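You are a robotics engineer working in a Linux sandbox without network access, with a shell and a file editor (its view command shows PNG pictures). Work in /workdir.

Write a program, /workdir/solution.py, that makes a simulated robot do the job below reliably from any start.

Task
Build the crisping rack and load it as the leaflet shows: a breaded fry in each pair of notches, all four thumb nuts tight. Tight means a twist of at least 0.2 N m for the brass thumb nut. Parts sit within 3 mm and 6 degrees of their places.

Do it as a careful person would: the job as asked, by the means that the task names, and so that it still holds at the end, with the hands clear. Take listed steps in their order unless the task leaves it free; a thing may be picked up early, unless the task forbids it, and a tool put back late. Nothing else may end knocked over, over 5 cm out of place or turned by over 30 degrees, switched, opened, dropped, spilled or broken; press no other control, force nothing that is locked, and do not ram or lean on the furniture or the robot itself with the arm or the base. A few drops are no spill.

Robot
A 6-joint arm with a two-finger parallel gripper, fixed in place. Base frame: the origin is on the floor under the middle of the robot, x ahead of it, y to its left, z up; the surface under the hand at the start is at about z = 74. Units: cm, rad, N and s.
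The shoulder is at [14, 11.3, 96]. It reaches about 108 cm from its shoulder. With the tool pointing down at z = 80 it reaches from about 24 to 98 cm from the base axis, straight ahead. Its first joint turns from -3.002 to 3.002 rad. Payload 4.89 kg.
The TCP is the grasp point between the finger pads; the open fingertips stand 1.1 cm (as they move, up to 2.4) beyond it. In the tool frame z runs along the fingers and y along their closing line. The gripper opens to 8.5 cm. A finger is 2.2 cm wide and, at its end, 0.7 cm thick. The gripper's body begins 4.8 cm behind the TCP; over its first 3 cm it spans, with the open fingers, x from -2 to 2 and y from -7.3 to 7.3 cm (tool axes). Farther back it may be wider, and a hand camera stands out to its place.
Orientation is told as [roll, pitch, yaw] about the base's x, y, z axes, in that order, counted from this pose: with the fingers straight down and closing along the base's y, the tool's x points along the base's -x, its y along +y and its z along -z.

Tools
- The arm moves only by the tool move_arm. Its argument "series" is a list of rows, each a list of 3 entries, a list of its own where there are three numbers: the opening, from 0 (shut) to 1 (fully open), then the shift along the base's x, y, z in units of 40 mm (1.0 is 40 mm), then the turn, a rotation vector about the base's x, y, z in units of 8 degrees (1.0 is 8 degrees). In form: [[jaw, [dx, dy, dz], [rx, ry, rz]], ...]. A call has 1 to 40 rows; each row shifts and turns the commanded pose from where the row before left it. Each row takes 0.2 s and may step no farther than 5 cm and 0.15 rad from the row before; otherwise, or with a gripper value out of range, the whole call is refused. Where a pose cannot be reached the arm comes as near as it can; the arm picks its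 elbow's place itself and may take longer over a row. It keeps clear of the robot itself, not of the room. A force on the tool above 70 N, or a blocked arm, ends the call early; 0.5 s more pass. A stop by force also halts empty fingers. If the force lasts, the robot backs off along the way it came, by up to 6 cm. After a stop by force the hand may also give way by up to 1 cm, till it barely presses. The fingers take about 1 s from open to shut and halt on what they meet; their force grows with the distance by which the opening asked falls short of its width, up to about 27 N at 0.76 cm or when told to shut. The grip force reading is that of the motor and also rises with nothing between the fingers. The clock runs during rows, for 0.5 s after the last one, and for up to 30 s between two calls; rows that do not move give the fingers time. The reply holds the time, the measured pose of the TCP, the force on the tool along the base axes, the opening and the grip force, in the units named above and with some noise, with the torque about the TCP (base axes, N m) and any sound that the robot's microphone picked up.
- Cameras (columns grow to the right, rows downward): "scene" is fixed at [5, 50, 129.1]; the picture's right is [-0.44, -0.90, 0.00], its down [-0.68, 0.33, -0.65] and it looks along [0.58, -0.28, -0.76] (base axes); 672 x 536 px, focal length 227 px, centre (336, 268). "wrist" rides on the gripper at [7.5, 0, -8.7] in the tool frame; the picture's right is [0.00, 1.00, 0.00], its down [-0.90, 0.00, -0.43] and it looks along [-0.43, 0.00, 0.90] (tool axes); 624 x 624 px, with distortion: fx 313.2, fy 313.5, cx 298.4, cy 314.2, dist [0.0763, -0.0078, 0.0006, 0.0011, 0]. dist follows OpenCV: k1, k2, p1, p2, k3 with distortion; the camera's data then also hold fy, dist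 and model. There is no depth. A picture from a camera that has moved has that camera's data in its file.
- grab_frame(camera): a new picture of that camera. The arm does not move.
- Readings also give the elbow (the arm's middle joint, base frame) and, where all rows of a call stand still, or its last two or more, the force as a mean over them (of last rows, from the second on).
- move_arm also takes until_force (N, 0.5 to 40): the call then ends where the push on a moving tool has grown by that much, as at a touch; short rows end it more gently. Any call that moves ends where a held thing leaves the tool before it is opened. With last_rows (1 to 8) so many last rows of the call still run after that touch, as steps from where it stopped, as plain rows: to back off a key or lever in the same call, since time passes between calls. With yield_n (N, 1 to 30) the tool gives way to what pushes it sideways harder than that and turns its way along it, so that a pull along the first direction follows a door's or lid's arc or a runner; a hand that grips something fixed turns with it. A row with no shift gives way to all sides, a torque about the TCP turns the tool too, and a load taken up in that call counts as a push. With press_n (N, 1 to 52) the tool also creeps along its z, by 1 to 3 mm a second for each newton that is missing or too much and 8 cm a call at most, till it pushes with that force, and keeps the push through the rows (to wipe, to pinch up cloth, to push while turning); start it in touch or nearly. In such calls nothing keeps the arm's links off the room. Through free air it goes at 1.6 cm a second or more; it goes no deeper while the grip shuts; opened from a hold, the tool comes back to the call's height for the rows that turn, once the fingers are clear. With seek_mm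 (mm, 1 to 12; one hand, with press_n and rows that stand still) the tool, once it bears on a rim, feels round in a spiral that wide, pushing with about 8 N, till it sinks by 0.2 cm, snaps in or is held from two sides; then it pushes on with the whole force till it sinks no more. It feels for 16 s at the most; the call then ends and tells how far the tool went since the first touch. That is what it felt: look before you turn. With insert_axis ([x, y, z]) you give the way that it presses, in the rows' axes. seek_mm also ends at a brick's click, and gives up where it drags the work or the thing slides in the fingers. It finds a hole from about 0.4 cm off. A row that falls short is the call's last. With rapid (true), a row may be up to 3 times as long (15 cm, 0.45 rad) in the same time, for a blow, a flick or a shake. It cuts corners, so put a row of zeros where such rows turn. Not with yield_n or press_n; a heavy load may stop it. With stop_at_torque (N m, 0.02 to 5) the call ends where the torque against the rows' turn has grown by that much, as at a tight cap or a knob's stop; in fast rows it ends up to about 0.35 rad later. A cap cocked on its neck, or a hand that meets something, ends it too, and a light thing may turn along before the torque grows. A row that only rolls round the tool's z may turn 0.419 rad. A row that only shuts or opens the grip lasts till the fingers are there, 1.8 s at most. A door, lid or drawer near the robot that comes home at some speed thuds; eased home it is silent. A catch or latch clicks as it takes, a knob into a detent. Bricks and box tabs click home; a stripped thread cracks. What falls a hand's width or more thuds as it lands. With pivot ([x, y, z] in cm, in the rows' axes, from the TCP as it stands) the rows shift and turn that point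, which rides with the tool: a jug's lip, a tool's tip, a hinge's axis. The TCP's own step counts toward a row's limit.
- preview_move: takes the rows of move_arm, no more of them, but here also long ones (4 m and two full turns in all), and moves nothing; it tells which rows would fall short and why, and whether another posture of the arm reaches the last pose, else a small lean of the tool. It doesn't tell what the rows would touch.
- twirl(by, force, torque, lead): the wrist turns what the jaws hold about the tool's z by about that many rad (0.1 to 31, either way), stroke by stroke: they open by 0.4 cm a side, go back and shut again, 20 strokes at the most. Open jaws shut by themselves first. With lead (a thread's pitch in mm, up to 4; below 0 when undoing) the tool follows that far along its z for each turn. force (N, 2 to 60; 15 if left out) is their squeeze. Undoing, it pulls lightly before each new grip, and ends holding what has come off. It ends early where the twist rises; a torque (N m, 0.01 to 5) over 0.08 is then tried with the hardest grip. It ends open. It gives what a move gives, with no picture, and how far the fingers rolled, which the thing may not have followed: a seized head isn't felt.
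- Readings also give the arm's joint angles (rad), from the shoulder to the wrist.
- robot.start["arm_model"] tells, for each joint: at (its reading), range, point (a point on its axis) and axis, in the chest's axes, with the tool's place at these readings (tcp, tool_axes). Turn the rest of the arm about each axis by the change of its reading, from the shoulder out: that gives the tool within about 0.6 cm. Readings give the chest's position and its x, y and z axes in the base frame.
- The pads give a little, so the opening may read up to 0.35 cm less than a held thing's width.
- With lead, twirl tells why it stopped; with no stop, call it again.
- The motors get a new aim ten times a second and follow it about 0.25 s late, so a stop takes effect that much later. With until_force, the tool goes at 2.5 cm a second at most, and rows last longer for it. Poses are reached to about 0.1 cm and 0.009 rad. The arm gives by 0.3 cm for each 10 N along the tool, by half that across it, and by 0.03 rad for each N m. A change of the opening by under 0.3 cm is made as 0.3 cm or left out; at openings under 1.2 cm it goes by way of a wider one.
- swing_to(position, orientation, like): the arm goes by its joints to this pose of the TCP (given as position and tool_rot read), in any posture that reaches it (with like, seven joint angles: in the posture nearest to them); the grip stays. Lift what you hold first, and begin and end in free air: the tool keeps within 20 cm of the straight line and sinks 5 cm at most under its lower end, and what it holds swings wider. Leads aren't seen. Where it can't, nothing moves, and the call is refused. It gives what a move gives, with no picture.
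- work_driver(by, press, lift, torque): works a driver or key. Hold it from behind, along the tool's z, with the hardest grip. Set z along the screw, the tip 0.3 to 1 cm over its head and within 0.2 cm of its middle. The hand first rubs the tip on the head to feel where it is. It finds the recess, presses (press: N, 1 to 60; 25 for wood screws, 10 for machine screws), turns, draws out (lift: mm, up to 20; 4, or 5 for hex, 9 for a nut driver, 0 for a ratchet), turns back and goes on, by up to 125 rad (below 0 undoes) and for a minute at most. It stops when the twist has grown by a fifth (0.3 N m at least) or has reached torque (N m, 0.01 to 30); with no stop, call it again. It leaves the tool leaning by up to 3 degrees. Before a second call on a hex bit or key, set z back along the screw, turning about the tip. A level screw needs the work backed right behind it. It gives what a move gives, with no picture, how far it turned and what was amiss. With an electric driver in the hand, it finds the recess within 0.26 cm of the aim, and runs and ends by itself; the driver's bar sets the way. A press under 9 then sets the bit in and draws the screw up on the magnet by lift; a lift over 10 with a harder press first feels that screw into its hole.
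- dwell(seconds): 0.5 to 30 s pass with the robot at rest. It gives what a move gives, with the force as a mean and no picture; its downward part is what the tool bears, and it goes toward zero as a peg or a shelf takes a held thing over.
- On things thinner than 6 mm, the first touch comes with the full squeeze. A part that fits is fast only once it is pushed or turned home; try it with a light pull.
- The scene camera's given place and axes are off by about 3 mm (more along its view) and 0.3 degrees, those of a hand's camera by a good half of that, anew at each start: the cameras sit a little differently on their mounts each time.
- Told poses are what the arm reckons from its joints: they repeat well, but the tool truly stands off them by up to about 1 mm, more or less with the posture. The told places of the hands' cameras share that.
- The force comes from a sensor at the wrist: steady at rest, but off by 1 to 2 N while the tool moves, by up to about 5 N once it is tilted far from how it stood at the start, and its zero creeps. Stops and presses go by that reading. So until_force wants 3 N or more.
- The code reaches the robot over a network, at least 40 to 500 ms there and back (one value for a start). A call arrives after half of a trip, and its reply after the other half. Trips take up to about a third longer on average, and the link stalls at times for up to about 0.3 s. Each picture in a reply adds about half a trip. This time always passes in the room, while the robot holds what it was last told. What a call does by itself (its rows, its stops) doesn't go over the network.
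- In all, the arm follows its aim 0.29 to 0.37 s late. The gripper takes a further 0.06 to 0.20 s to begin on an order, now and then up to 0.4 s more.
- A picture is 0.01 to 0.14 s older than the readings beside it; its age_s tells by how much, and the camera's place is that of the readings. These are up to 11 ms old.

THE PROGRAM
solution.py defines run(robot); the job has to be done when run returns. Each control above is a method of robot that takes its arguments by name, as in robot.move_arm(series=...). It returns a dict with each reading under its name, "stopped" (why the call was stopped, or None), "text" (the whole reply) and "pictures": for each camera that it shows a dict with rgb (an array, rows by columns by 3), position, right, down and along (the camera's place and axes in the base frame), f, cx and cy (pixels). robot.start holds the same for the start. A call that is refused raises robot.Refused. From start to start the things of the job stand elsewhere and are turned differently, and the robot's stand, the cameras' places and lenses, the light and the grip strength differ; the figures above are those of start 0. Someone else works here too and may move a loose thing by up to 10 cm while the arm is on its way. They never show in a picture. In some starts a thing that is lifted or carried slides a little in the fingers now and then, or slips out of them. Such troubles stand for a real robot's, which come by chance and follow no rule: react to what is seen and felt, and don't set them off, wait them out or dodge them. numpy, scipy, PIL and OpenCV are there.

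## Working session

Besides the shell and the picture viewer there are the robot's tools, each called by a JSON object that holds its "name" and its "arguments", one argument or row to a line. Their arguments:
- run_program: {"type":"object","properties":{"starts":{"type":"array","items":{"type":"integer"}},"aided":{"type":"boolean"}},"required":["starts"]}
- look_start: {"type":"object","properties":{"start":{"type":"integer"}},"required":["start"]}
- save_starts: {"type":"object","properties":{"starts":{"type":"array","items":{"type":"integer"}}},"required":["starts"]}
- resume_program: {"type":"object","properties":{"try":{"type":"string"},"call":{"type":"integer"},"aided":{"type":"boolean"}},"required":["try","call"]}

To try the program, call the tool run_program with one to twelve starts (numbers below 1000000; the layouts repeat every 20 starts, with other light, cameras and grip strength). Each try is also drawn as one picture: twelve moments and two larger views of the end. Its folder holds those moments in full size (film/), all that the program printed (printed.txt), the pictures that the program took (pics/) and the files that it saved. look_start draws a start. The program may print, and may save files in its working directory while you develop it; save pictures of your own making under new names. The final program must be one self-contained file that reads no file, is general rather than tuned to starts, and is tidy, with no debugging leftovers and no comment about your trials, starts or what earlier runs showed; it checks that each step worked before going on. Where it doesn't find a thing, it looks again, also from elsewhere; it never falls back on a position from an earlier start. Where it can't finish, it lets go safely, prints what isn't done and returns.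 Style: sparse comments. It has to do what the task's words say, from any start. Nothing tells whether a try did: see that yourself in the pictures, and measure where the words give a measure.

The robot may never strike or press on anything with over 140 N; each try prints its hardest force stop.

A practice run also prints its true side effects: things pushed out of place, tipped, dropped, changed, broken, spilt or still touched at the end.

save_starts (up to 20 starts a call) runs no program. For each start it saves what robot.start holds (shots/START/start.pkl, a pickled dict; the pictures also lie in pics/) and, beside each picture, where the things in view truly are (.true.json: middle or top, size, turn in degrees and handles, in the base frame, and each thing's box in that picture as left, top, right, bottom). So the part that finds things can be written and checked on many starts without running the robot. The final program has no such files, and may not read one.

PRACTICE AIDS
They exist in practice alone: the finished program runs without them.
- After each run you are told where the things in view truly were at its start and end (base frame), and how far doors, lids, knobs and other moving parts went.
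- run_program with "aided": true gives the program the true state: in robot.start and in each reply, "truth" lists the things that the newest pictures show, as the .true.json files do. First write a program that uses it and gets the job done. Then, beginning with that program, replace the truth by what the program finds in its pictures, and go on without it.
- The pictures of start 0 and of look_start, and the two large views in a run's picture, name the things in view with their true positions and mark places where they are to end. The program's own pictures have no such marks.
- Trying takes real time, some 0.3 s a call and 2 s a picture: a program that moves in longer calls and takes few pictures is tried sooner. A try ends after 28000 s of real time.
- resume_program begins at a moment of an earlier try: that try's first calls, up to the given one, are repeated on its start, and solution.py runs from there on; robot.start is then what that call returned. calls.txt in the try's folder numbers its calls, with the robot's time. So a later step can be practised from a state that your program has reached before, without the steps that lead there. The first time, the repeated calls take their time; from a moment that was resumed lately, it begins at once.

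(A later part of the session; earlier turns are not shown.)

```bash
cd /workdir; cat dev/p4_job.py
```

```text
class Kind:
    """A sort of part as it lies: its half sizes, its width at the grip, and the fingertips' height over its foot.

    One that has fallen over becomes another kind when it is tipped. Each of its tips is a turn of the hand from
    its x axis and the pitch, in the frame so turned, of the side that is to come up. A rail is rolled about its
    length instead, till it topples by itself. Doubt is a handicap for outlines that fit other kinds too.
    """

    def __init__(self, name, outlines, finder, half, width, toe, squeeze=0.0, floor=TABLE,
                 becomes=None, tips=(), roll=None, doubt=0.0):
        self.name, self.outlines, self.finder, self.half = name, outlines, finder, np.array(half)
        self.width, self.toe, self.squeeze, self.level = width, toe, squeeze, floor + half[2]
        self.becomes, self.tips, self.roll, self.doubt = becomes, tips, roll, doubt
        self.part = becomes.part if becomes else self
        self.round, self.long = half[0] == half[1], half[0] > 10
        if self.round:
            self.skin = np.concatenate([ring(half[0], z, n=12) for z in np.linspace(-half[2], half[2], 5)])
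        else:
            self.skin = box(np.linspace(-half[0], half[0], int(3 * half[0])), (-width / 2, width / 2), (-half[2], half[2]))


QUARTER = np.pi / 2
ALL_ROUND = np.arange(24) * np.pi / 12
RAILS = Kind("rail", RAIL, find_rails, (12.55, 1.05, 0.9), 1.4, 0.3)
FRIES = Kind("fry", FRY, find_fries, (5.5, 0.9, 0.9), 1.8, 0.35, squeeze=1.54, floor=TABLE + 0.4)
SPACERS = Kind("spacer", SPACER, find_spacers, (0.95, 0.95, 2.0), 1.9, 1.4)
NUTS = Kind("thumb nut", NUT, find_nuts, (1.4, 1.4, 0.78), 2.8, 0.35)
FALLEN_SPACERS = Kind("fallen spacer", FALLEN_SPACER, find_fallen_spacers, (2.0, 0.95, 0.95), 1.9, 0.2,
                      becomes=SPACERS, tips=list(itertools.product((0, np.pi), (QUARTER, -QUARTER))))
NUTS_ON_EDGE = Kind("nut on edge", tipped_nut_outlines(QUARTER), find_tipped_nuts, (0.78, 1.4, 1.4), 2.8, 0.2,
                    becomes=NUTS, tips=[(0, QUARTER), (np.pi, -QUARTER)])
LEANING_NUTS = Kind("leaning nut", tipped_nut_outlines(0.73), find_tipped_nuts, (1.5, 1.4, 1.09), 2.8, 0.2,
                    becomes=NUTS, tips=[(0, 0.73), (np.pi, -0.73)])
UPTURNED_NUTS = Kind("upturned nut", UPTURNED_NUT, find_nuts, (1.4, 1.4, 0.78), 2.8, 0.15,
                     becomes=NUTS_ON_EDGE, tips=[(turn, QUARTER) for turn in ALL_ROUND])
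TOPPLING_RAILS = Kind("toppling rail", None, None, (12.55, 1.4, 1.35), 1.8, 0.0, becomes=RAILS)
STRAY_RAILS = Kind("stray rail", RAIL, find_stray_rails, (12.55, 1.05, 0.9), 1.4, 0.5, becomes=RAILS, roll=0.0, doubt=0.05)
FALLEN_RAILS = Kind("fallen rail", FALLEN_RAIL, find_stray_rails, (12.55, 0.9, 1.05), 1.8, 1.0,
                    becomes=TOPPLING_RAILS, roll=0.92)
UPTURNED_RAILS = Kind("upturned rail", UPTURNED_RAIL, find_stray_rails, (12.55, 1.05, 0.9), 1.4, 0.9,
                      becomes=TOPPLING_RAILS, roll=0.98, doubt=0.25)
KINDS = [RAILS, FRIES, SPACERS, NUTS, FALLEN_SPACERS, NUTS_ON_EDGE, LEANING_NUTS, UPTURNED_NUTS,
         STRAY_RAILS, FALLEN_RAILS, UPTURNED_RAILS]
LEANS = [(0,), (0.15, -0.15), (0.3, -0.3), (0.45, -0.45), (0.6, -0.6), (-0.75,), (-0.9,)]

# The leaflet's steps, each with its places in the pan's frame.
LOWER_RAILS, UPPER_RAILS = ([pose((0, v, z)) for v in (-3.6, 3.6)] for z in (3.1, 8.9))
LOWER_FRIES, UPPER_FRIES = ([pose((u, 0, z), QUARTER) for u in NOTCHES] for z in (3.9, 9.7))
STEPS = [("lower rails", RAILS, LOWER_RAILS),
         ("lower fries", FRIES, LOWER_FRIES),
         ("spacers", SPACERS, [pose((u, v, 6.0)) for u, v in POSTS]),
         ("upper rails", RAILS, UPPER_RAILS),
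         ("thumb nuts", NUTS, [pose((u, v, 10.58)) for u, v in POSTS]),
         ("upper fries", FRIES, UPPER_FRIES)]
CRUISE = TABLE + POST_TOP + 1.2
PAN_SKIN = np.concatenate([box(np.linspace(-14.5, 14.5, 40), (-8.5, -8.0, 8.0, 8.5), (0.9, 1.85)),
                           box((-14.5, -14.0, 14.0, 14.5), np.linspace(-8.5, 8.5, 24), (0.9, 1.85))]
                          + [ring(0.3, z, post, 4) for post in POSTS for z in np.linspace(0.5, POST_TOP, 16)])
UPPER_HAND = [((-4, 4), (-4, 4), (-20, -7.3)), ((-2, 2), (-7.3, 7.3), (-11, -7.8)), ((0, 10), (-3, 3), (-13, -7.3))]
UPPER_CORNERS = np.concatenate([box(*ranges) for ranges in UPPER_HAND])


class Thing:
    def __init__(self, kind, T):
        self.kind, self.T, self.sightings = kind, T, 0

    @property
    def place(self):
        return self.T[:3, 3]

    def update(self, kind, T):
        if kind is STRAY_RAILS and abs(T[2, 3] - kind.level) + 11.5 * abs(T[2, 0]) < 0.4:
            kind, T = RAILS, at_height(pose(T[:3, 3], yaw_of(T)), kind.level)
        self.kind, self.T, self.sightings = kind, T, self.sightings + 1

    def shuts_out(self, kind, T):
        """Whether a part of this kind can't lie at that pose as well."""
        if kind.long and self.kind.long:
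            ends = apply(inv(self.T) @ T, [(-8, 0, 0), (8, 0, 0)])
            return np.abs(ends[:, 1]).max() < 1.5 and abs(ends[:, 0].mean()) < 20
        return apart(self.place, T[:3, 3]) < (1.6 if kind is self.kind else 2.3)


# A grasp: the tool's pose and opening, and the kind and pose that the part is taken as.
Grasp = collections.namedtuple("Grasp", "cost tool gap kind frame")


def box_distance(points, boxes):
    low, high = np.array(boxes, float).transpose(2, 0, 1)
    outside = np.maximum(low - points[:, None], points[:, None] - high)
    distance = np.linalg.norm(outside.clip(0), axis=2) + outside.max(2).clip(None, 0)
    return distance.min(initial=20.0)


def grasp_pose(kind, T, yaw, lean):
    z = T[2, 3] - kind.half[2] + kind.toe + tip_reach(0) * np.cos(lean) + 1.1 * abs(np.sin(lean))
    return tool_pose(at_height(T, z)[:3, 3] - 1.4 * np.sin(lean) * heading(yaw), yaw, lean)


def tipping_pose(kind, T, yaw, tip):
    """A leaning grasp from which the pads clear the table both before and after the part is tipped.

    The hand leans less towards its camera than away from it.
    """
    angle = abs(tip)
    lean = angle * (0.605 if tip > 0 else 0.395)
    up = kind.toe - kind.half[2] + 1.1 * np.sin(lean)
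    ahead = (up * np.cos(angle) + kind.becomes.half[2] - kind.toe - 1.1 * np.sin(angle - lean)) / np.sin(angle)
    P = tool_pose(T[:3, 3] + up * UP - np.sign(tip) * ahead * heading(yaw), yaw, -np.sign(tip) * lean)
    return shifted(P, -tip_reach(0) * P[:3, 2])


def grasps(thing):
    """Groups of tool poses, the better ones first, each with the kind and pose that the part is then taken as."""
    kind, T, yaw = thing.kind, thing.T, yaw_of(thing.T)
    yield [(tipping_pose(kind, T, yaw + turn, tip), kind.becomes, T @ pose(yaw=turn, pitch=tip)) for turn, tip in kind.tips]
    for offsets, leans in itertools.product([(0,), (-4.4, 4.4), (-8.8, 8.8)] if kind.long else [(0,)], LEANS):
        yield [(grasp_pose(kind, T @ pose((x, 0, 0)), yaw + turn, lean), kind if kind.roll is None else kind.becomes,
                T @ pose(yaw=turn * kind.round, roll=-(kind.roll or 0)))
               for x in offsets for lean in leans for turn in (ALL_ROUND if kind.round else (0, np.pi))]


def lean_of(T):
    return np.arcsin(T[:3, 2] @ heading(yaw_of(T)))


def best_fit(view, outlines, guess, offsets, spread, reach):
    """The best of the fits from several starts about the guess, with a liking for those near it."""
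    def merit(found):
        change = inv(guess) @ found[0] - np.eye(4)
        return found[1] - 0.08 * (np.linalg.norm(change[:3, 3]) + 2 * np.linalg.norm(change[:3, :3]))
    return max((fit([view], outlines, guess @ offset, spread, reach) for offset in offsets), key=merit)


class Job:
    def __init__(self, robot):
        self.robot = robot
        self.arm = Arm(robot)
        self.camera = inv(self.arm.measured) @ camera_pose(robot.start["pictures"]["wrist"])
        self.mount = np.eye(4)
        self.pan = self.leaflet = None
        self.loose, self.built, self.table, self.failed, self.lookalikes = [], [], [], [], []
        self.kind = self.held = self.taken_at = None
        self.last_try = self.arm.aim[:3, 3]

    # Seeing

    def look(self):
        picture = self.robot.grab_frame(camera="wrist")["pictures"]["wrist"]
        return View(picture, camera_pose(picture) @ inv(self.camera), self.arm.gap, self.mount)

    def look_out(self, *poses):
        """A view from one of these poses, drawn back as far as the reach and the leaflet need."""
        self.rise()
        if not self.kind:
            self.arm.opening = FULL_GAP
        T = min(map(self.within_reach, poses), key=lambda P: abs(self.arm.roll(P)) - 2 * min(self.room(P), 2.0))
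        while self.room(T) < 1.0:
            T = shifted(T, self.leaflet.front + UP)
        self.travel(self.raised(T))
        return self.look()

    def look_from(self, azimuth, radius, z, turn=0.0):
        spot = at_height(pose(self.arm.hub + max(radius, 41.0) * heading(azimuth)), z)[:3, 3]
        return self.look_out(tool_pose(spot, azimuth + turn))

    def look_down_on(self, T, height, yaws, beyond=5.5):
        """A view with the hand so far beyond this place, and the camera nearly over it."""
        return self.look_out(*[tool_pose(T[:3, 3] + height * UP + beyond * heading(yaw), yaw) for yaw in yaws])

    def spot_pan(self):
        """Finds the pan, and gives the view of it from above."""
        guess = find_pan(View(self.robot.grab_frame(camera="scene")["pictures"]["scene"]))
        spots = [self.arm.polar(T[:3, 3]) for T in (guess, self.pan, self.arm.aim) if T is not None]
        spots += [(55.0, spots[0][1] + turn) for turn in (0.45, -0.45, 0.9, -0.9)]
        for radius, azimuth in spots:
            view = self.look_from(azimuth, radius + 6 * bool(self.built), TABLE + 34)
            found = find_pan(view)
            if found is not None:
                if self.pan is not None and abs(wrap(yaw_of(found) - yaw_of(self.pan))) > np.pi / 2:
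                    found = found @ pose(yaw=np.pi)
                self.pan = found
                return view
        raise Trouble("the pan isn't to be seen")

    def survey(self):
        for _ in range(3):
            views = [self.spot_pan()]
            r, a = self.arm.polar(self.pan[:3, 3])
            views += [self.look_from(a, r, TABLE + z, turn) for z, turn in ((29, 1.57), (30, 2.6), (29, -1.9), (19, 0))]
            views += [self.look_from(a + side, r + out, TABLE + 34)
                      for side, out in ((-0.4, 10), (-0.4, -10), (0.42, -12), (0.42, 10))]
            self.mount, self.pan, agreed = calibrate(views, self.pan)
            if agreed > 0.8:
                break
        else:
            raise Trouble("the views of the pan don't agree")
        self.leaflet = find_leaflet(views)
        for view in views:
            self.take_stock(view)

    def solids(self):
        feet = [apply(self.pan @ pose((*post, 1.1)), barrel(1.2, 2.2)) for post in POSTS]
        return feet + [apply(self.pan @ slot, kind.skin) for kind, slot in self.built]

    def in_pan(self, p):
        return (np.abs(apply(inv(self.pan), p)[:2]) < (14.5, 8.5)).all()

    def take_stock(self, view, part=None):
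        """Notes the loose parts in this view, and fallen ones of this sort; gives those that it saw."""
        clear, seen = view.past(self.solids()), []
        built = [Thing(kind, self.pan @ slot) for kind, slot in self.built if kind.long]
        finds = [(support - kind.doubt - 0.05 * (kind is not kind.part), kind, T)
                 for kind in KINDS if kind.part in (kind, part)
                 for T, support in kind.finder(view if kind.long and kind.becomes else clear, kind)]
        for _, kind, T in sorted(finds, key=lambda f: -f[0]):
            p = T[:3, 3]
            if self.leaflet and self.leaflet.hides(view.eye, p) or self.in_pan(p) and kind.part is not part:
                continue
            if kind.becomes and (apart(p, self.last_try) > 25 or any(apart(p, q) < 2.5 for q in self.lookalikes)):
                continue
            if any(t.shuts_out(kind, T) for t in seen + [t for t in built if abs(t.place[2] - p[2]) < 1.5]):
                continue
            thing = next((t for t in self.loose if t.kind.part is kind.part and apart(t.place, p) < 1.6), None)
            if thing is None:
                thing = Thing(kind, T)
                self.loose.append(thing)
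            thing.update(kind, shifted(T, 0.2 * UP * self.in_pan(p)))
            seen.append(thing)
            if thing.sightings == 2 and kind in (RAILS, SPACERS, NUTS):
                self.table.append(apply(T, kind.skin))
        return seen

    def search(self, part, everywhere=True):
        """Looks round the hand, then over the table, till the known parts of this sort have changed."""
        r, a = self.arm.polar(self.pan[:3, 3])
        here, towards = self.arm.polar(self.arm.aim[:3, 3])
        spots = [(towards, here + 4, TABLE + 21, 0.0), (towards, here, TABLE + 28, 2.4)]
        if everywhere:
            spots += [(a + side, r + out, TABLE + z, turn) for z, turn in ((30, 0.0), (24, 1.5), (24, -1.5))
                      for side, out in ((0.42, 10), (0.42, -18), (0, -22), (-0.4, -18), (-0.4, 12), (0, 12), (0, 0))]
        known, seen = list(self.loose), []
        for spot in spots:
            seen += self.take_stock(self.look_from(*spot), part)
            if any(t.kind.part is part and t not in known for t in seen):
                return True
        if everywhere:
            self.loose = [t for t in self.loose if t in seen or t.kind.part is not part]
        return len(self.loose) < len(known)

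    def follow_pan(self, view):
        """Measures the pan anew; tells whether its sides and its ends are both about where they were."""
        view = view.past(self.solids() + ([apply(view.tool @ self.held, self.kind.skin)] if self.kind else []))
        T, _, _ = fit([view], PAN, self.pan, [0.3, 0.3, 0, 0, 0, 0.02], 0.6)
        for outline, least in zip(PAN, (20, 0)):
            found, seen = Edges(view, [outline], T, 2).support(T)
            if found < max(least, 0.45 * seen - 2):
                return False
        self.pan = T
        return True

    def see_held(self, view):
        """Measures the held part anew, as it may have slid; tells whether it is still in the fingers."""
        slides = [pose((x, 0, z), pitch=pitch) for x in np.linspace(-1.2, 1.2, 9) for z in (0, -0.35, -0.7)
                  for pitch in ((0,) if self.kind is NUTS else (0, -0.08, 0.08, -0.17, 0.17))]
        spread = [0.2, 0.1, 0.15, 0.002, 0.03, 0 if self.kind.round else 0.005]
        outlines = HELD_RAIL if self.kind is RAILS else self.kind.outlines
        T, support, _ = best_fit(view, outlines, view.tool @ self.held, slides, spread, 0.2)
        if support > 0.5:
            self.held = inv(view.tool) @ T
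        return support > 0.5

    def seated(self, view, kind, slot):
        """Whether this view shows the part in its place, and its pose if it shows it at all."""
        self.follow_pan(view)
        goal = self.pan @ slot
< truncated lines 279-388 >
...lear = self.clearance(T, gap, points)
                    if clear > 0.1:
                        cost = 8 * abs(lean_of(T)) + self.arm.strain(T) + 3 * max(0, 1.2 - clear) - 1.8 * gap + 4 * failures
                        cost += turns[hold][0][0] + 0.5 * abs(held[0, 3]) * kind.long
                        options.append(Grasp(cost, T, gap, taken_as, frame))
            for grasp in sorted(options, key=lambda g: g.cost):
                if all(self.clearance(shifted(grasp.tool, z * UP), grasp.gap, points) > 0 for z in (2, 4, 7)):
                    return grasp
        return None

    def choose(self, part, slots):
        options = []
        for thing in [t for t in self.loose if t.kind.part is part]:
            def distance(slot):
                return apart(thing.place, (self.pan @ slot)[:3, 3])
            for slot in sorted(slots, key=distance) if part.round else slots:
                grasp = self.grasp_for(thing, slot)
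                if grasp:
                    astray = bool(thing.kind.becomes) + self.in_pan(thing.place)
                    options.append((grasp.cost + 0.03 * distance(slot) + (thing.sightings < 2) - 12 * astray, thing, slot))
                    break
        return min(options, key=lambda o: o[0])[1:] if options else (None, None)

    def let_go(self, opening):
        self.arm.grip(opening)
        self.kind = None

    def examine(self, thing):
        """Finds from two sides how a part lies that seems to have fallen over; tells whether it is such a part."""
        azimuth = self.arm.polar(thing.place)[1]
        views = [self.look_down_on(thing.T, 13 + 2 * thing.kind.long, azimuth + np.array(turns), 1.5)
                 for turns in ((0, np.pi), (1.6, -1.6))]
        kinds, foot = [kind for kind in KINDS if kind.part is thing.kind.part], thing.place - UP * thing.kind.half[2]
        if thing.kind.long:
            spread, starts = SLOPING, [(thing.kind, thing.T)]
            starts += [(kind, T) for kind in kinds[1:] for view in views
                       for T, _ in kind.finder(view, kind) if thing.shuts_out(kind, T)]
        else:
            spread, views = FLAT * [1, 1, 0, 0, 0, 3], [view.past(self.solids()) for view in views]
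            starts = [(kind, pose(foot + UP * kind.half[2], yaw))
                      for kind in kinds for yaw in ALL_ROUND[::24 if kind.round else 2]]
        T, support, seen, kind = max(((*fit(views, kind.outlines, T, spread, 0.6), kind) for kind, T in starts),
                                     key=lambda f: f[1] - f[3].doubt)
        if support > 0.68 and seen > 0.4:
            thing.update(kind, T)
            return True
        self.lookalikes.append(thing.place)
        return False

    def close_in(self, thing, slot):
        """Hovers over the part and measures it from there; gives the grasp, or None if it has gone."""
        grasp = self.grasp_for(thing, slot)
        for _ in range(4):
            if thing.kind.becomes:
                return self.grasp_for(thing, slot) if self.examine(thing) else None
            if grasp is None:
                break
            T = grasp.tool
            self.travel(self.within_reach(self.raised(tool_pose(T[:3, 3], yaw_of(T), max(-0.3, lean_of(T))))), grasp.gap)
            before, view = thing.place, self.look()
            if thing not in self.take_stock(view, thing.kind.part):
                T, support, seen = fit([view], thing.kind.outlines, thing.T, FLAT, 0.5)
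                if support < 0.62 or seen < 0.4:
                    break
                thing.T = T
            grasp = self.grasp_for(thing, slot)
            if apart(before, thing.place) < 0.7 and not thing.kind.becomes:
                return grasp
        return None

    def take_hold(self, kind, gap):
        """Shuts on the part, and a little further each time that a soft one gives way."""
        for more in (0.0, 0.12, 0.24) if kind.squeeze else (0.0,):
            width, force = self.arm.grip(kind.squeeze - more), self.arm.reply["grip_force"]
            if -0.45 < width - kind.width < 0.25 and 1.5 < force and (force < 15 or not kind.squeeze) and not self.arm.dropped:
                return True
            self.arm.grip(gap)
        return False

    def pick(self, thing, slot):
        self.last_try = thing.place
        grasp = self.close_in(thing, slot)
        self.loose.remove(thing)
        if grasp is None:
            return False
        kind, T, gap = thing.kind, grasp.tool, grasp.gap
        if np.abs(T[:3, :3] - self.arm.aim[:3, :3]).max() > 0.1 or kind.becomes:
            self.travel(self.within_reach(self.raised(T)), gap)
        over = shifted(T, UP * (2 * kind.half[2] - kind.toe + 1.0))
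        way = [shifted(over, 2 * UP)] * (apart(over[:3, 3], self.arm.aim[:3, 3]) > 2)
        if not self.arm.move(*way, over, step=2.0, opening=gap) or self.lower(T, 4.0) > 0.25 or not self.take_hold(kind, gap):
            self.failed.append(T)
            return False
        self.kind, self.taken_at, self.held = grasp.kind, T, inv(T) @ grasp.frame
        self.held[:3, 3] = apply(inv(self.arm.measured), thing.place) * (1, 0, 1)
        return True

    def free_places(self, points):
        """Poses for the held part on the stretch of table where parts have lain, the roomy and handy ones first."""
        kind, others, places = self.kind, cKDTree(points), []
        area = Delaunay(np.concatenate(self.table + [apply(self.pan, PAN_SKIN)])[:, :2])
        middles = box(*np.linspace(area.min_bound, area.max_bound, 40).T, [kind.level])
        for yaw in ALL_ROUND[:12 if kind.long else 1]:
            skins = middles[:, None] + apply(pose(yaw=yaw), kind.skin)
            inside = (area.find_simplex(0.8 * skins[..., :2] + 0.2 * middles[:, None, :2]) >= 0).all(1)
            for p, room in zip(middles[inside], others.query(skins[inside], distance_upper_bound=8)[0].min(1)):
                if room > 0.8 and not self.in_pan(p):
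                    cost = 0.3 * abs(self.arm.polar(p)[0] - 56) + 0.05 * apart(p, self.arm.aim[:3, 3]) - 1.5 * min(room, 8)
                    places.append((cost, pose(p, yaw)))
        return [T for _, T in sorted(places, key=lambda place: place[0])]

    def resting_poses(self):
        """Tool poses that set the held part down; one that is still to be tipped, so that it can be."""
        kind, points, tried = self.kind, self.obstacles(), []
        for spot in self.free_places(points) if kind is not FRIES else ():
            if len(tried) < 3 and all(apart(spot[:3, 3], p) > 3 for p in tried):
                for _, turn in self.turns_for(kind, self.held, spot, points, 12):
                    grasp = kind.tips and self.grasp_for(Thing(kind, spot @ pose(yaw=turn)), None)
                    if not kind.tips or grasp and grasp.kind is not kind:
                        tried.append(spot[:3, 3])
                        yield spot @ pose(yaw=turn) @ inv(self.held)
                        break
        yield self.taken_at

    def put_down(self):
        for goal in self.resting_poses():
            self.travel(self.within_reach(self.raised(goal)))
            if not self.arm.dropped and self.arm.move(shifted(goal, 5 * UP), step=2.0):
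                if self.lower(shifted(goal, -0.3 * UP), 3.5) < 0.9:
                    break
            if self.arm.dropped:
                break
        if self.kind is TOPPLING_RAILS:
            self.arm.move(shifted(self.arm.aim, 0.3 * UP))
        self.let_go(self.arm.gap + 0.8)
        self.arm.move(self.arm.aim @ pose((0, 0, -4)), step=1.0)

    def line_up(self, slot, turn):
        """Hovers over the place and measures the pan and the held part there; gives the tool's pose at the seat."""
        for _ in range(4):
            seat = self.pan @ slot @ pose(yaw=turn) @ inv(self.held)
            # From a little way back, a held fry hides the one below it.
            hover = self.raised(shifted(seat, -3.5 * heading(yaw_of(seat))) if self.kind is FRIES else seat)
            self.travel(hover)
            if self.arm.dropped:
                return None
            view = self.look()
            if not self.see_held(view):
                return None
            if not self.follow_pan(view):
                self.spot_pan()
                continue
            before, seat = seat, self.pan @ slot @ pose(yaw=turn) @ inv(self.held)
            if np.abs(seat - before)[:3, :3].max() < 0.1 and apart(seat[:3, 3], before[:3, 3]) < 1.2:
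                return seat
        return None

    def lay(self, seat):
        return self.arm.move(at_height(seat, self.arm.aim[2, 3] - 0.5)) and self.lower(shifted(seat, 0.08 * UP), 3.5) < 0.4

    def thread_on(self, slot, seat, seek):
        """Lowers a rail, spacer or nut over the tips of the posts, till it bears on its seat or on the thread."""
        rest = 0.6 * (self.kind is NUTS)
        drop = POST_TOP + self.kind.half[2] - slot[2, 3] - rest + 0.5
        goal = shifted(seat, UP * (rest - 0.5))
        if not self.arm.move(shifted(goal, UP * (drop + 0.5)), step=1.0, rest=1):
            return False
        short = self.lower(goal, 8.0)
        if seek and short > max(drop - 0.6, 0.9) and not self.arm.dropped:
            self.arm.move(rest=4, press_n=6.0, seek_mm=3.0)
            self.arm.forget()
            if self.arm.measured[2, 3] < goal[2, 3] + drop - 0.4:
                short = self.lower(at_height(self.arm.aim, goal[2, 3]), 8.0)
        if 0.9 < short < drop - 0.45 and not self.arm.dropped:
            short = self.lower(at_height(self.arm.aim, goal[2, 3]), 14.0)
        return short < 0.9 and (self.arm.reply["stopped"] is not None or self.arm.reply["ft_force"][2] > 3)

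    def tighten(self, slot):
        """Runs the nut down and tightens it. A nut that binds at once is taken off again."""
        nut = self.arm.aim @ self.held
        square = grasp_pose(NUTS, at_height(self.pan @ slot, nut[2, 3] + 0.1), yaw_of(self.arm.aim), 0.0)
        if np.linalg.norm((square - self.arm.aim)[:3, 3]) > 0.3 or abs(lean_of(self.arm.aim)) > 0.04:
            self.arm.grip(NUTS.width + 1.0)
            self.arm.move(shifted(square, 0.5 * UP), square, step=0.5)
        turned = 0.0
        for _ in range(7):
            rolled, stopped = self.arm.twirl(by=25.0, torque=0.3, lead=1.0)
            turned += rolled
            if self.arm.gap < NUTS.width - 0.5:
                return False
            if stopped:
                if turned > 20:
                    return True
                self.arm.twirl(by=-turned - 8.0, torque=0.5, lead=-1.0)
                return False
        raise Trouble("a thumb nut doesn't come tight")

    def place(self, slot):
        kind = self.kind
        turns = self.turns_for(kind, self.held, self.pan @ slot, self.obstacles(), 4)
        for attempt in range(4 if turns else 0):
            seat = self.line_up(slot, turns[0][1])
            if seat is None or self.clearance(seat, kind.width + 1.0, self.obstacles()) < 0:
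                break
            done = self.lay(seat) if kind is FRIES else self.thread_on(slot, seat, attempt > 0)
            if self.arm.dropped:
                break
            if done and (kind is not NUTS or self.tighten(slot)):
                self.let_go(kind.width + 1.0)
                return True
        return False

    def check(self, kind, slot, view=None):
        """Tells whether the part sits in its place. One that sits badly is noted as loose again."""
        goal, found = self.pan @ slot, None
        for height, turn in ((11, 0), (15, np.pi / 2)) if view is None else ((0, 0), (11, 0), (15, np.pi / 2)):
            if height:
                view = self.look_down_on(goal, height, yaw_of(goal) + turn + np.array([0, np.pi]))
            good, T = self.seated(view, kind, slot)
            if good:
                return True
            found = T if found is None else found
        if kind is NUTS:
            raise Trouble("a thumb nut that felt tight isn't seen in its place")
        if found is not None:
            self.loose.append(Thing(kind, found))
        return False

    def fill(self, part, slots):
        """Puts one part in one of these places, and gives that place."""
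        knocked = False
        for _ in range(16):
            if knocked and not any(self.in_pan(t.place) for t in self.loose):
                knocked = False
                self.review(LOWER_FRIES)
            thing, slot = self.choose(part, slots)
            if thing is None:
                if not self.search(part):
                    raise Trouble(f"no {part.name} is to be seen where the hand can take it")
                continue
            if self.pick(thing, slot) and thing.kind is part and self.place(slot):
                self.rise()
                if self.check(part, slot, None if part is FRIES else self.look()):
                    return slot
            elif self.kind and not self.arm.dropped and self.arm.gap > part.width - 0.5:
                self.put_down()
            lost, self.kind, self.last_try = self.kind is not None, None, self.arm.aim[:3, 3]
            knocked |= lost and not self.missing(LOWER_FRIES) and len(self.missing(UPPER_RAILS)) == 2
            self.search(part, everywhere=lost)
        raise Trouble(f"a {part.name} would not go into its place")

    def missing(self, slots):
        return [slot for slot in slots if not any(slot is filled for _, filled in self.built)]

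    def do_step(self, kind, slots):
        while self.missing(slots):
            self.built.append((kind, self.fill(kind, self.missing(slots))))

    def review(self, fries):
        """Checks this layer of fries and the nuts once more, and lays a fry anew that is out of place."""
        for _ in range(3):
            view = self.look_down_on(self.pan, 25, yaw_of(self.pan) + np.array([-0.5, 0.5]) * np.pi)
            self.built = [(kind, slot) for kind, slot in self.built
                          if kind is SPACERS or slot[2, 3] < fries[0][2, 3] or self.check(kind, slot, view)]
            if not self.missing(fries):
                return
            self.do_step(FRIES, fries)

    def build(self):
        self.survey()
        for _, kind, slots in STEPS:
            self.do_step(kind, slots)
        self.review(UPPER_FRIES)

    def withdraw(self):
        if self.kind:
            self.put_down()
        radius, azimuth = self.arm.polar(self.arm.aim[:3, 3])
        spot = at_height(pose(self.arm.hub + np.clip(radius, 45, 60) * heading(azimuth)), TABLE + 32)[:3, 3]
        self.travel(tool_pose(spot, azimuth), FULL_GAP)


def run(robot):
    job = Job(robot)
    for stage in (job.build, job.withdraw):
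        try:
            stage()
        except (Trouble, robot.Refused) as trouble:
            print("Stopped:", trouble)
    undone = [f"{len(job.missing(slots))} of the {name}" for name, _, slots in STEPS if job.missing(slots)]
    print("Not done: " + ", ".join(undone) if undone else "The rack is built, tightened and loaded.")
```

```bash
cd /workdir; sed -n 275,392p dev/p4_job.py; cat dev/p3_arm.py
```

```text
    def seated(self, view, kind, slot):
        """Whether this view shows the part in its place, and its pose if it shows it at all."""
        self.follow_pan(view)
        goal = self.pan @ slot
        if kind is FRIES:
            spread, play, least = [0.4, 0.2, 0, 0, 0, 0.03], 0.21, 0.62
        else:
            spread, play, least = [0.1, 0.1, 0.4, 0, 0, 0], 0.35, 0.5
        T, support, _ = fit([view], kind.outlines, goal, spread, 0.5)
        if support < least:
            offsets = [pose((0, 0, z)) for z in np.arange(0, POST_TOP + 1 - slot[2, 3], 0.5)]
            if kind is FRIES:
                offsets = [pose((x, y, 0), yaw) for x in np.arange(-3, 3.1, 0.75) for y in (-1.2, 0, 1.2) for yaw in (-0.2, 0, 0.2)]
            T, support, _ = best_fit(view, kind.outlines, goal, offsets, spread, 0.5)
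        if support < least:
            return False, None
        return np.linalg.norm(T[:3, 3] - goal[:3, 3]) < play and abs(wrap(yaw_of(T) - yaw_of(goal))) < 0.08, T

    # Moving

    def obstacles(self, without=None):
        points = [apply(self.pan, PAN_SKIN)] + [apply(self.pan @ slot, kind.skin) for kind, slot in self.built]
        points += [apply(t.T, t.kind.skin) for t in self.loose if t is not without]
        return np.concatenate(points + ([self.leaflet.points] if self.leaflet else []))

    def clearance(self, T, gap, points):
        """How far the hand and the wrist stay from these points and, above the fingers, from the table."""
        near, joints = apply(inv(T), points), self.arm.joints(T)
        return min(box_distance(near[(np.abs(near[:, :2]) < 14).all(1)], hand_boxes(gap) + UPPER_HAND),
                   np.linalg.norm(points - joints[:, None], axis=2).min() - 6.0,
                   joints[:, 2].min() - TABLE - 7.0, apply(T, UPPER_CORNERS)[:, 2].min() - TABLE)

    def room(self, T):
        """How far the arm, the hand and its load stay from the leaflet."""
        if self.leaflet is None:
            return 20.0
        room = self.clearance(T, self.arm.opening, self.leaflet.points)
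        if self.kind:
            load = apply(inv(T @ self.held), self.leaflet.points)
            room = min(room, box_distance(load, [np.outer(self.kind.half, (-1, 1))]))
        return room

    def within_reach(self, T, slack=0.4):
        for _ in range(60):
            radius, azimuth = self.arm.polar(T[:3, 3])
            if self.arm.slack(T) >= slack or 42 < radius < 45:
                break
            T = shifted(T, heading(azimuth) * np.sign(43 - radius))
        return T

    def raised(self, T):
        """This pose, lifted till the hand and its load pass over the posts."""
        corners = [box(*ranges) for ranges in hand_boxes(self.arm.opening)] + [UPPER_CORNERS]
        if self.kind:
            corners.append(apply(self.held, self.kind.skin))
        return shifted(T, UP * max(0.0, CRUISE - apply(T, np.concatenate(corners))[:, 2].min()))

    def rise(self):
        start = self.arm.aim
        top = self.raised(start)
        if top[2, 3] - start[2, 3] > 0.4:
            way = [top] if self.arm.slack(top) > 0 else [shifted(start, 4 * UP), self.within_reach(top)]
            self.arm.move(*way, step=2.0)

    def travel(self, goal, opening=None):
        self.rise()
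        if self.kind and self.arm.dropped:
            return
        start, ways = self.arm.aim, []
        front = self.leaflet.front if self.leaflet else np.zeros(3)
        for a, b in sorted(itertools.product((0, 6, 12, 20), repeat=2), key=sum):
            way = [shifted(start, a * front)] * (a > 0) + [shifted(goal, b * front)] * (b > 0) + [goal]
            poses = [T for A, B in zip([start] + way, way) for T in self.arm.between(A, B, np.linspace(0.1, 1, 10))[0]]
            ways.append((min(min(map(self.room, poses)), 2.5 + 10 * min(map(self.arm.slack, poses))), way))
            if ways[-1][0] > min(2.5, self.room(start), self.room(goal)) - 0.1:
                break
        self.arm.move(*max(ways, key=lambda w: w[0])[1], step=3.5, opening=opening, rest=1)

    def lower(self, goal, force):
        """Goes to the goal by feel; tells how far short of it the hand was stopped."""
        if self.arm.move(goal, step=0.5, until_force=force):
            return 0.0
        return self.arm.measured[2, 3] - goal[2, 3]

    # Handling

    def turns_for(self, kind, held, goal, points, count):
        """Turns about the vertical with which a part held this way can be set at the goal, with their costs."""
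        options = []
        for turn in np.linspace(0, 2 * np.pi, 2 if kind.half[0] > 2 else count, endpoint=False):
            T = goal @ pose(yaw=turn) @ inv(held)
            clear = self.clearance(T, kind.width + 1.0, points)
            if min(self.arm.slack(T), self.arm.slack(at_height(T, CRUISE + 4.5))) > 0 and clear > 0.1:
                sideways = count == 4 and abs(np.cos(turn)) > 0.5 and kind.round
                options.append((self.arm.strain(T) + sideways + 2 * max(0, 0.6 - clear), turn))
        return sorted(options)

    def grasp_for(self, thing, slot):
        """The best grasp that also serves at this place, or None."""
        kind, points = thing.kind, self.obstacles(thing)
        for group in grasps(thing):
            options, turns = [], {}
            for T, taken_as, frame in group:
                if min(self.arm.slack(T), self.arm.slack(shifted(T, 4.5 * UP))) < 0.2:
                    continue
                held = inv(T) @ frame
                hold = tuple(held[:3].round(2).flat)
                if hold not in turns:
                    turns[hold] = [(0, 0)] if kind.becomes else self.turns_for(kind, held, self.pan @ slot, points, 4)
                failures = sum(apart(F[:3, 3], T[:3, 3]) < 1.5 and abs(F[:3, 1] @ T[:3, 1]) > 0.8 for F in self.failed)
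                if failures > 1 and kind.long:
                    continue
                for gap in (kind.width + 1.5, kind.width + 0.8) if turns[hold] else ():
                    clear = self.clearance(T, gap, points)
                    if clear > 0.1:
                        cost = 8 * abs(lean_of(T)) + self.arm.strain(T) + 3 * max(0, 1.2 - clear) - 1.8 * gap + 4 * failures
                        cost += turns[hold][0][0] + 0.5 * abs(held[0, 3]) * kind.long
                        options.append(Grasp(cost, T, gap, taken_as, frame))


class Arm:
    """Turns poses into rows, and keeps track of the commanded pose."""

    def __init__(self, robot):
        self.robot = robot
        self.reply = robot.start
        model = robot.start["arm_model"]
        joints, axes = np.array(model["point"]), np.array(model["axis"])
        self.hub = joints[0] + robot.start["chest position"]
        self.side = abs((joints[5] - joints[0]) @ axes[1])
        flat = joints - np.outer(joints @ axes[1], axes[1])
        self.span = np.linalg.norm(flat[3] - flat[1]) + np.linalg.norm(flat[4] - flat[3])
        self.link = abs((joints[6] - joints[5]) @ axes[5])
        self.stem = abs((model["tcp"] - joints[5]) @ axes[6])
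        self.opening = self.gap
        self.forget()

    @property
    def gap(self):
        return self.reply["finger_gap"]

    @property
    def measured(self):
        roll, pitch, yaw = self.reply["tool_rot"]
        T = pose(self.reply["position"], yaw, pitch, roll)
        T[:3, :3] = T[:3, :3] @ FINGERS_DOWN
        return T

    @property
    def dropped(self):
        return "left the tool" in (self.reply["stopped"] or "")

    def forget(self):
        self.aim = self.measured
        self.agreed = 1

    def polar(self, p):
        d = np.asarray(p)[:2] - self.hub[:2]
        return np.hypot(*d), np.arctan2(d[1], d[0])

    def swing(self, T):
        """The first joint's angle at this pose, and the wrist's place."""
        wrist = T[:3, 3] - T[:3, 2] * self.stem
        r, azimuth = self.polar(wrist)
        return azimuth - np.arcsin(min(1.0, self.side / max(r, 1e-6))), wrist

    def roll(self, T):
        return wrap(yaw_of(T) - self.swing(T)[0])

    def strain(self, T):
        """A cost that favours a mildly turned last joint, and the wrist on the robot's side of the hand."""
        return 0.35 * abs(self.roll(T)) + 0.08 * (self.polar(self.swing(T)[1])[0] - self.polar(T[:3, 3])[0])

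    def joints(self, T):
        """Where the two middle joints of the wrist and the forearm's end are at this pose."""
        turn, wrist = self.swing(T)
        across = heading(turn + np.pi / 2)
        knuckle = wrist - self.link * unit(np.cross(T[:3, 2], across))
        return np.array([wrist, knuckle, knuckle - self.side * across])

    def slack(self, T):
        """How far inside its reach the arm is at this pose; below zero it is outside."""
        wrist, _, forearm = self.joints(T)
        return min(self.span - 1.5 - np.linalg.norm(forearm - self.hub), self.polar(T[:3, 3])[0] - 27.5,
                   self.polar(wrist)[0] - 27.5 - 5 * np.hypot(*T[:2, 2]), 20.0 * (2.95 - abs(self.roll(T))))

    def between(self, A, B, shares):
        """Poses on the way from A to B, which curves round the shoulder and turns as the last joint allows."""
        turn = self.roll(B) - self.roll(A) + wrap(self.swing(B)[0] - self.swing(A)[0])
        a, b = (pose(yaw=-yaw_of(T))[:3, :3] @ T[:3, :3] for T in (A, B))
        tilt = Rotation.from_matrix(b @ a.T).as_rotvec()
        start, end = (np.array([*self.polar(T[:3, 3]), T[2, 3] - self.hub[2]]) for T in (A, B))
        way = []
        for s in shares:
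            radius, azimuth, z = start + s * (end - start)
            T = pose(self.hub + radius * heading(azimuth) + z * UP, yaw_of(A) + s * turn)
            T[:3, :3] = T[:3, :3] @ Rotation.from_rotvec(s * tilt).as_matrix() @ a
            way.append(T)
        return way, np.linalg.norm((end - start) * (1, max(start[0], end[0]), 1)), abs(turn) + np.linalg.norm(tilt)

    def leg(self, A, B, step):
        _, length, turn = self.between(A, B, [])
        rows = max(length / step, turn / 0.13)
        if rows <= 2 or step < 1:
            n = max(1, int(np.ceil(rows)))
            return self.between(A, B, np.arange(1, n + 1) / n)[0]
        pace = np.array([0.4] + [1.0] * int(np.ceil(rows - 0.8)) + [0.4])
        return self.between(A, B, np.cumsum(pace) / pace.sum())[0]

    def series(self, start, way):
        rows = []
        for A, B in zip([start] + way, way):
            turn = Rotation.from_matrix(B[:3, :3] @ A[:3, :3].T).as_rotvec()
            rows.append([min(1.0, self.opening / FULL_GAP), ((B[:3, 3] - A[:3, 3]) / 4).tolist(),
                         (turn / np.radians(8)).tolist()])
        return rows

    def move(self, *goals, step=4.0, opening=None, rest=0, **options):
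        """Goes through the goals; tells whether it got to the last."""
        if opening is not None:
            self.opening = opening
        way = []
        for goal in goals:
            way += self.leg(way[-1] if way else self.aim, goal, step)
        way += [way[-1] if way else self.aim] * rest
        for k in range(0, len(way), 40):
            part = way[k:k + 40]
            start = self.aim
            self.reply = self.robot.move_arm(series=self.series(start, part), **options)
            miss = self.measured[:3, 3] - part[-1][:3, 3]
            twist = Rotation.from_matrix(self.measured[:3, :3] @ part[-1][:3, :3].T).as_rotvec()
            stopped = self.reply["stopped"]
            if stopped and "on the row's line" in stopped and len(goals) == 1:
                line = unit(part[-1][:3, 3] - start[:3, 3])
                self.aim = shifted(part[-1], line * (miss @ line))
                return False
            if stopped or "short" in self.reply["text"] or np.linalg.norm(miss) > 0.8 or np.linalg.norm(twist) > 0.05:
                self.forget()
                return False
            self.aim = part[-1]
            if not options and np.linalg.norm(miss) < 0.3 and goals:
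                # Readings scatter about the commanded pose, so their running mean tells it.
                self.agreed = min(self.agreed + 1, 8)
                self.aim = shifted(self.aim, miss / self.agreed)
                self.aim[:3, :3] = Rotation.from_rotvec(twist / self.agreed).as_matrix() @ self.aim[:3, :3]
        return True

    def grip(self, opening):
        self.move(opening=opening, rest=3)
        return self.gap

    def twirl(self, **options):
        """Tells how far the fingers rolled, and whether the twist stopped them."""
        self.reply = self.robot.twirl(force=15.0, **options)
        self.forget()
        self.opening = self.gap
        return abs(self.reply.get("fingers rolled", 0.0)), "rose" in (self.reply["stopped"] or "")
```

```bash
cd /workdir; cat dev/exp8.py; cat dev/rec2.py; cat dev/p9_dev.py; python3 dev/rec2.py 027 8 9 0
```

```text
_line_up = Job.line_up
_state = {}
def _lu(job, slot, turn):
    rng = _state.setdefault('rng', np.random.default_rng(int(abs(job.robot.start["position"][0]) * 1000) + SEED))
    key = len(job.built)
    if job.kind is RAILS and key not in _state and key in (0, 1, 10):
        _state[key] = 1
        start = job.arm.aim
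        over_pan = rng.random() < (0.25, 0.35, 0.6)[min(key, 2)]
        job.rise()
        if over_pan:
            seat = job.pan @ pose((rng.uniform(-7, 7), rng.uniform(-7, 7), 9), rng.uniform(-0.5, 0.5) + turn) @ inv(job.held)
            job.travel(job.raised(job.within_reach(seat)))
        else:
            T = shifted(start, UP * rng.uniform(6, 9)) @ pose(roll=rng.choice([-1, 1]) * rng.uniform(0.4, 0.75))
            T = pose(T[:3, 3], rng.uniform(-0.25, 0.25)) @ pose(-T[:3, 3]) @ T
            job.arm.move(T, step=2.0)
        job.arm.grip(5.0)
        here = job.arm.aim
        job.arm.move(tool_pose(here[:3, 3] + 3 * UP, yaw_of(here)))
        job.arm.grip(0.0)
        _log('DROP', over_pan)
        return None
    return _line_up(job, slot, turn)
Job.line_up = _lu
def _build(job):
    job.survey()
    for _, kind, slots in STEPS[:3]:
        job.do_step(kind, slots)
    job.built.append((RAILS, job.fill(RAILS, UPPER_RAILS)))
Job.build = _build
SEED = 1
import sys,re,glob
for f in sorted(glob.glob(f'/workdir/runs/{sys.argv[1]}_*/log.txt')):
    s=f.split('/')[3].split('start')[1]
    if len(sys.argv)>2 and s not in sys.argv[2:]: continue
    out=[]; inpd=False
    for l in open(f):
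        l=l.strip()
        if l.startswith('DROP'): out.append('\n  DROP'+l[4:6])
        m=re.match(r'> pick (\D+)<',l)
        if m and 'rail' in m[1]: out.append({'rail':'R','stray rail':'Y','fallen rail':'S','upturned rail':'D'}[m[1]])
        elif m and ' ' in m[1].replace('thumb nut',''): out.append(m[1])
        if l.startswith('< pick -> False'): out.append('(x)')
        if l.startswith('= examine') and 'False' in l: out.append('(ex)')
        if l.startswith('> put_down'): inpd=True
        if l.startswith('< put_down'): inpd=False
        if inpd and l.startswith('= lower'): out.append('[%s]'%l.split()[-1])
        if 'left the tool' in l: out.append('SLIP')
        if l.startswith('< fill') and '<0.00' in l: out.append('ok')
        if l.startswith('> review'): out.append('review')
        if l.startswith('< place -> False') and not out[-1].startswith('\n'): out.append('placeX')
        if 'Traceback' in l: out.append('CRASH')
    print(s,' '.join(out))


import time as _time, json as _json, traceback as _tb
_out = open('log.txt', 'w')
_depth = [0]
def _fmt(x):
    if isinstance(x, np.ndarray) and x.shape == (4, 4):
        e = Rotation.from_matrix(x[:3, :3] @ (FINGERS_DOWN if x[2, 2] < 0 else np.eye(3))).as_euler('xyz')
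        return '<%.2f %.2f %.2f|%.3f %.3f %.3f>' % (*x[:3, 3], *e)
    if isinstance(x, np.bool_): return str(bool(x))
    if isinstance(x, Thing): return '%s%s' % (x.kind.name, _fmt(x.T))
    if isinstance(x, Kind): return x.name
    if isinstance(x, View): return 'view'
    if isinstance(x, (float, np.floating)): return '%.2f' % x
    if isinstance(x, Grasp): return 'grasp(%.2f %s %.1f %s)' % (x.cost, _fmt(x.tool), x.gap, x.kind.name)
    if isinstance(x, (list, tuple)): return '(' + ' '.join(_fmt(y) for y in x[:6]) + ')'
    if isinstance(x, np.ndarray): return np.array2string(x, precision=2, suppress_small=True)[:70]
    return str(x)[:60]
def _log(*a):
    _out.write(' ' * _depth[0] + ' '.join(str(x) for x in a) + '\n'); _out.flush()
def _wrap(cls, name, extra=None, enter=False):
    if not hasattr(cls, name): return
    f = getattr(cls, name)
    def g(self, *a, **k):
        if enter: _log('>', name, *map(_fmt, a))
        _depth[0] += enter
        try: r = f(self, *a, **k)
        finally: _depth[0] -= enter
        _log('<' if enter else '=', name, *([] if enter else map(_fmt, a)), *([k] if k else []), '->', _fmt(r), extra(self) if extra else '')
        return r
    setattr(cls, name, g)
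_spent = {}; _known = []
class _Robot:
    def __init__(self, robot): self.r = robot; self.n = 0; self.start = robot.start; self.Refused = robot.Refused; self.pic = 0
    def __getattr__(self, name):
        def call(**k):
            self.n += 1
            t0 = _time.time()
            r = getattr(self.r, name)(**k)
            _spent[name] = _spent.get(name, 0) + _time.time() - t0
            if name == 'twirl' and 'fingers rolled' not in r: _log('KEYS', list(r))
            if name == 'grab_frame':
                _log('#%d' % self.n, 'picture', k['camera'])
                T = r.get('truth') or []
                if isinstance(T, dict): T = T.get('things') or [x for v in T.values() for x in (v.get('things', []) if isinstance(v, dict) else v)]
                for t in T:
                    key = np.array(t['centre'] + [t['tilt'] / 10])
                    if not any(n == t['name'] and np.abs(key - c).max() < 0.15 for n, c in _known):
                        _known.append((t['name'], key))
                        if self.n > 21: _log('TRUE', t['name'], t['centre'], t['yaw'], t['tilt'])
            elif 'position' in r:
                o = {a: b for a, b in k.items() if a != 'series'}
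                notes = [l for l in r['text'].split('\n') if not l.startswith(('time', 'position', 'tool_rot', 'ft_force', 'torque', 'finger_gap', 'grip_force', 'joint', 'elbow', 'chest', 'mean'))]
                _log('#%d' % self.n, name, len(k.get('series', [])), o or '', 't', r['time'], r['position'], r['tool_rot'], 'F', r['ft_force'], 'gap', r['finger_gap'], r['grip_force'], ' | '.join(notes)[:330])
            return r
        return call
_fit = fit
_last = [None]
def fit(*a):
    r = _fit(*a); _last[0] = r
    return r
_best = best_fit
def best_fit(*a):
    r = _best(*a); _last[0] = r
    return r
_sup = lambda j: 'sup %.2f seen %.2f' % _last[0][1:]
for _n in ('fill', 'pick', 'place', 'survey', 'search', 'spot_pan', 'thread_on', 'put_down', 'line_up', 'tighten', 'review', 'check', 'lay', 'withdraw'): _wrap(Job, _n, enter=True)
_wrap(Job, 'see_held', lambda j: _sup(j) + ' held ' + _fmt(j.held) + ' at ' + _fmt(j.arm.measured @ j.held))
_wrap(Job, 'follow_pan', lambda j: _sup(j) + ' ' + _fmt(j.pan)); _wrap(Job, 'seated', _sup); _wrap(Job, 'lower'); _wrap(Job, 'choose'); _wrap(Job, 'close_in'); _wrap(Job, 'examine')
_take = Job.take_stock
def _t(self, *a, **k):
    r = _take(self, *a, **k); _log('stock', len(r), 'of', ''.join(sorted(t.kind.name[0] for t in self.loose if not t.kind.becomes)), *[_fmt(t) for t in r if t.kind.becomes]); return r
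Job.take_stock = _t
_survey = Job.survey
def _s(self):
    _survey(self); _log('mount', _fmt(self.mount), 'pan', _fmt(self.pan), 'leaflet', self.leaflet and _fmt(self.leaflet.frame))
    import pickle; pickle.dump((self.mount, self.pan, self.camera), open('cal.pkl', 'wb'))
    for t in self.loose: _log('  ', _fmt(t), t.sightings)
Job.survey = _s
_run = run
def run(robot):
    t = _time.time()
    try: _run(_Robot(robot))
    except Exception: _log(_tb.format_exc()); print(_tb.format_exc()[-600:])
    _log('real', _time.time() - t, _spent, _time.process_time())
0 R 
  DROP F S [0.31] R ok R 
  DROP T D [0.32] D [0.26] D [0.30] D [0.32] D [0.27] D [0.33] D [0.28] D [0.34] D [0.29] D [0.31] D [0.30] D [0.29] D [0.28] D [0.31] D [0.29]
8 R 
  DROP T Y [0.26] R ok R 
  DROP F S [0.33] S [0.30] S [0.36] S [0.31] S [0.33] S [0.31] S [0.29] S [0.32] S [0.37] S [0.38] S [0.35] S [0.30] S [0.33] S [0.33] S [0.34]
9 R 
  DROP T Y [0.29] R ok R 
  DROP F S [0.31] S [0.28] S [0.31] S [0.28] S [0.31] S [0.25] S [0.32] S [0.31] S [0.29] S [0.34] S [0.33] S [0.25] S [0.28] S [0.30] S [0.31]
```

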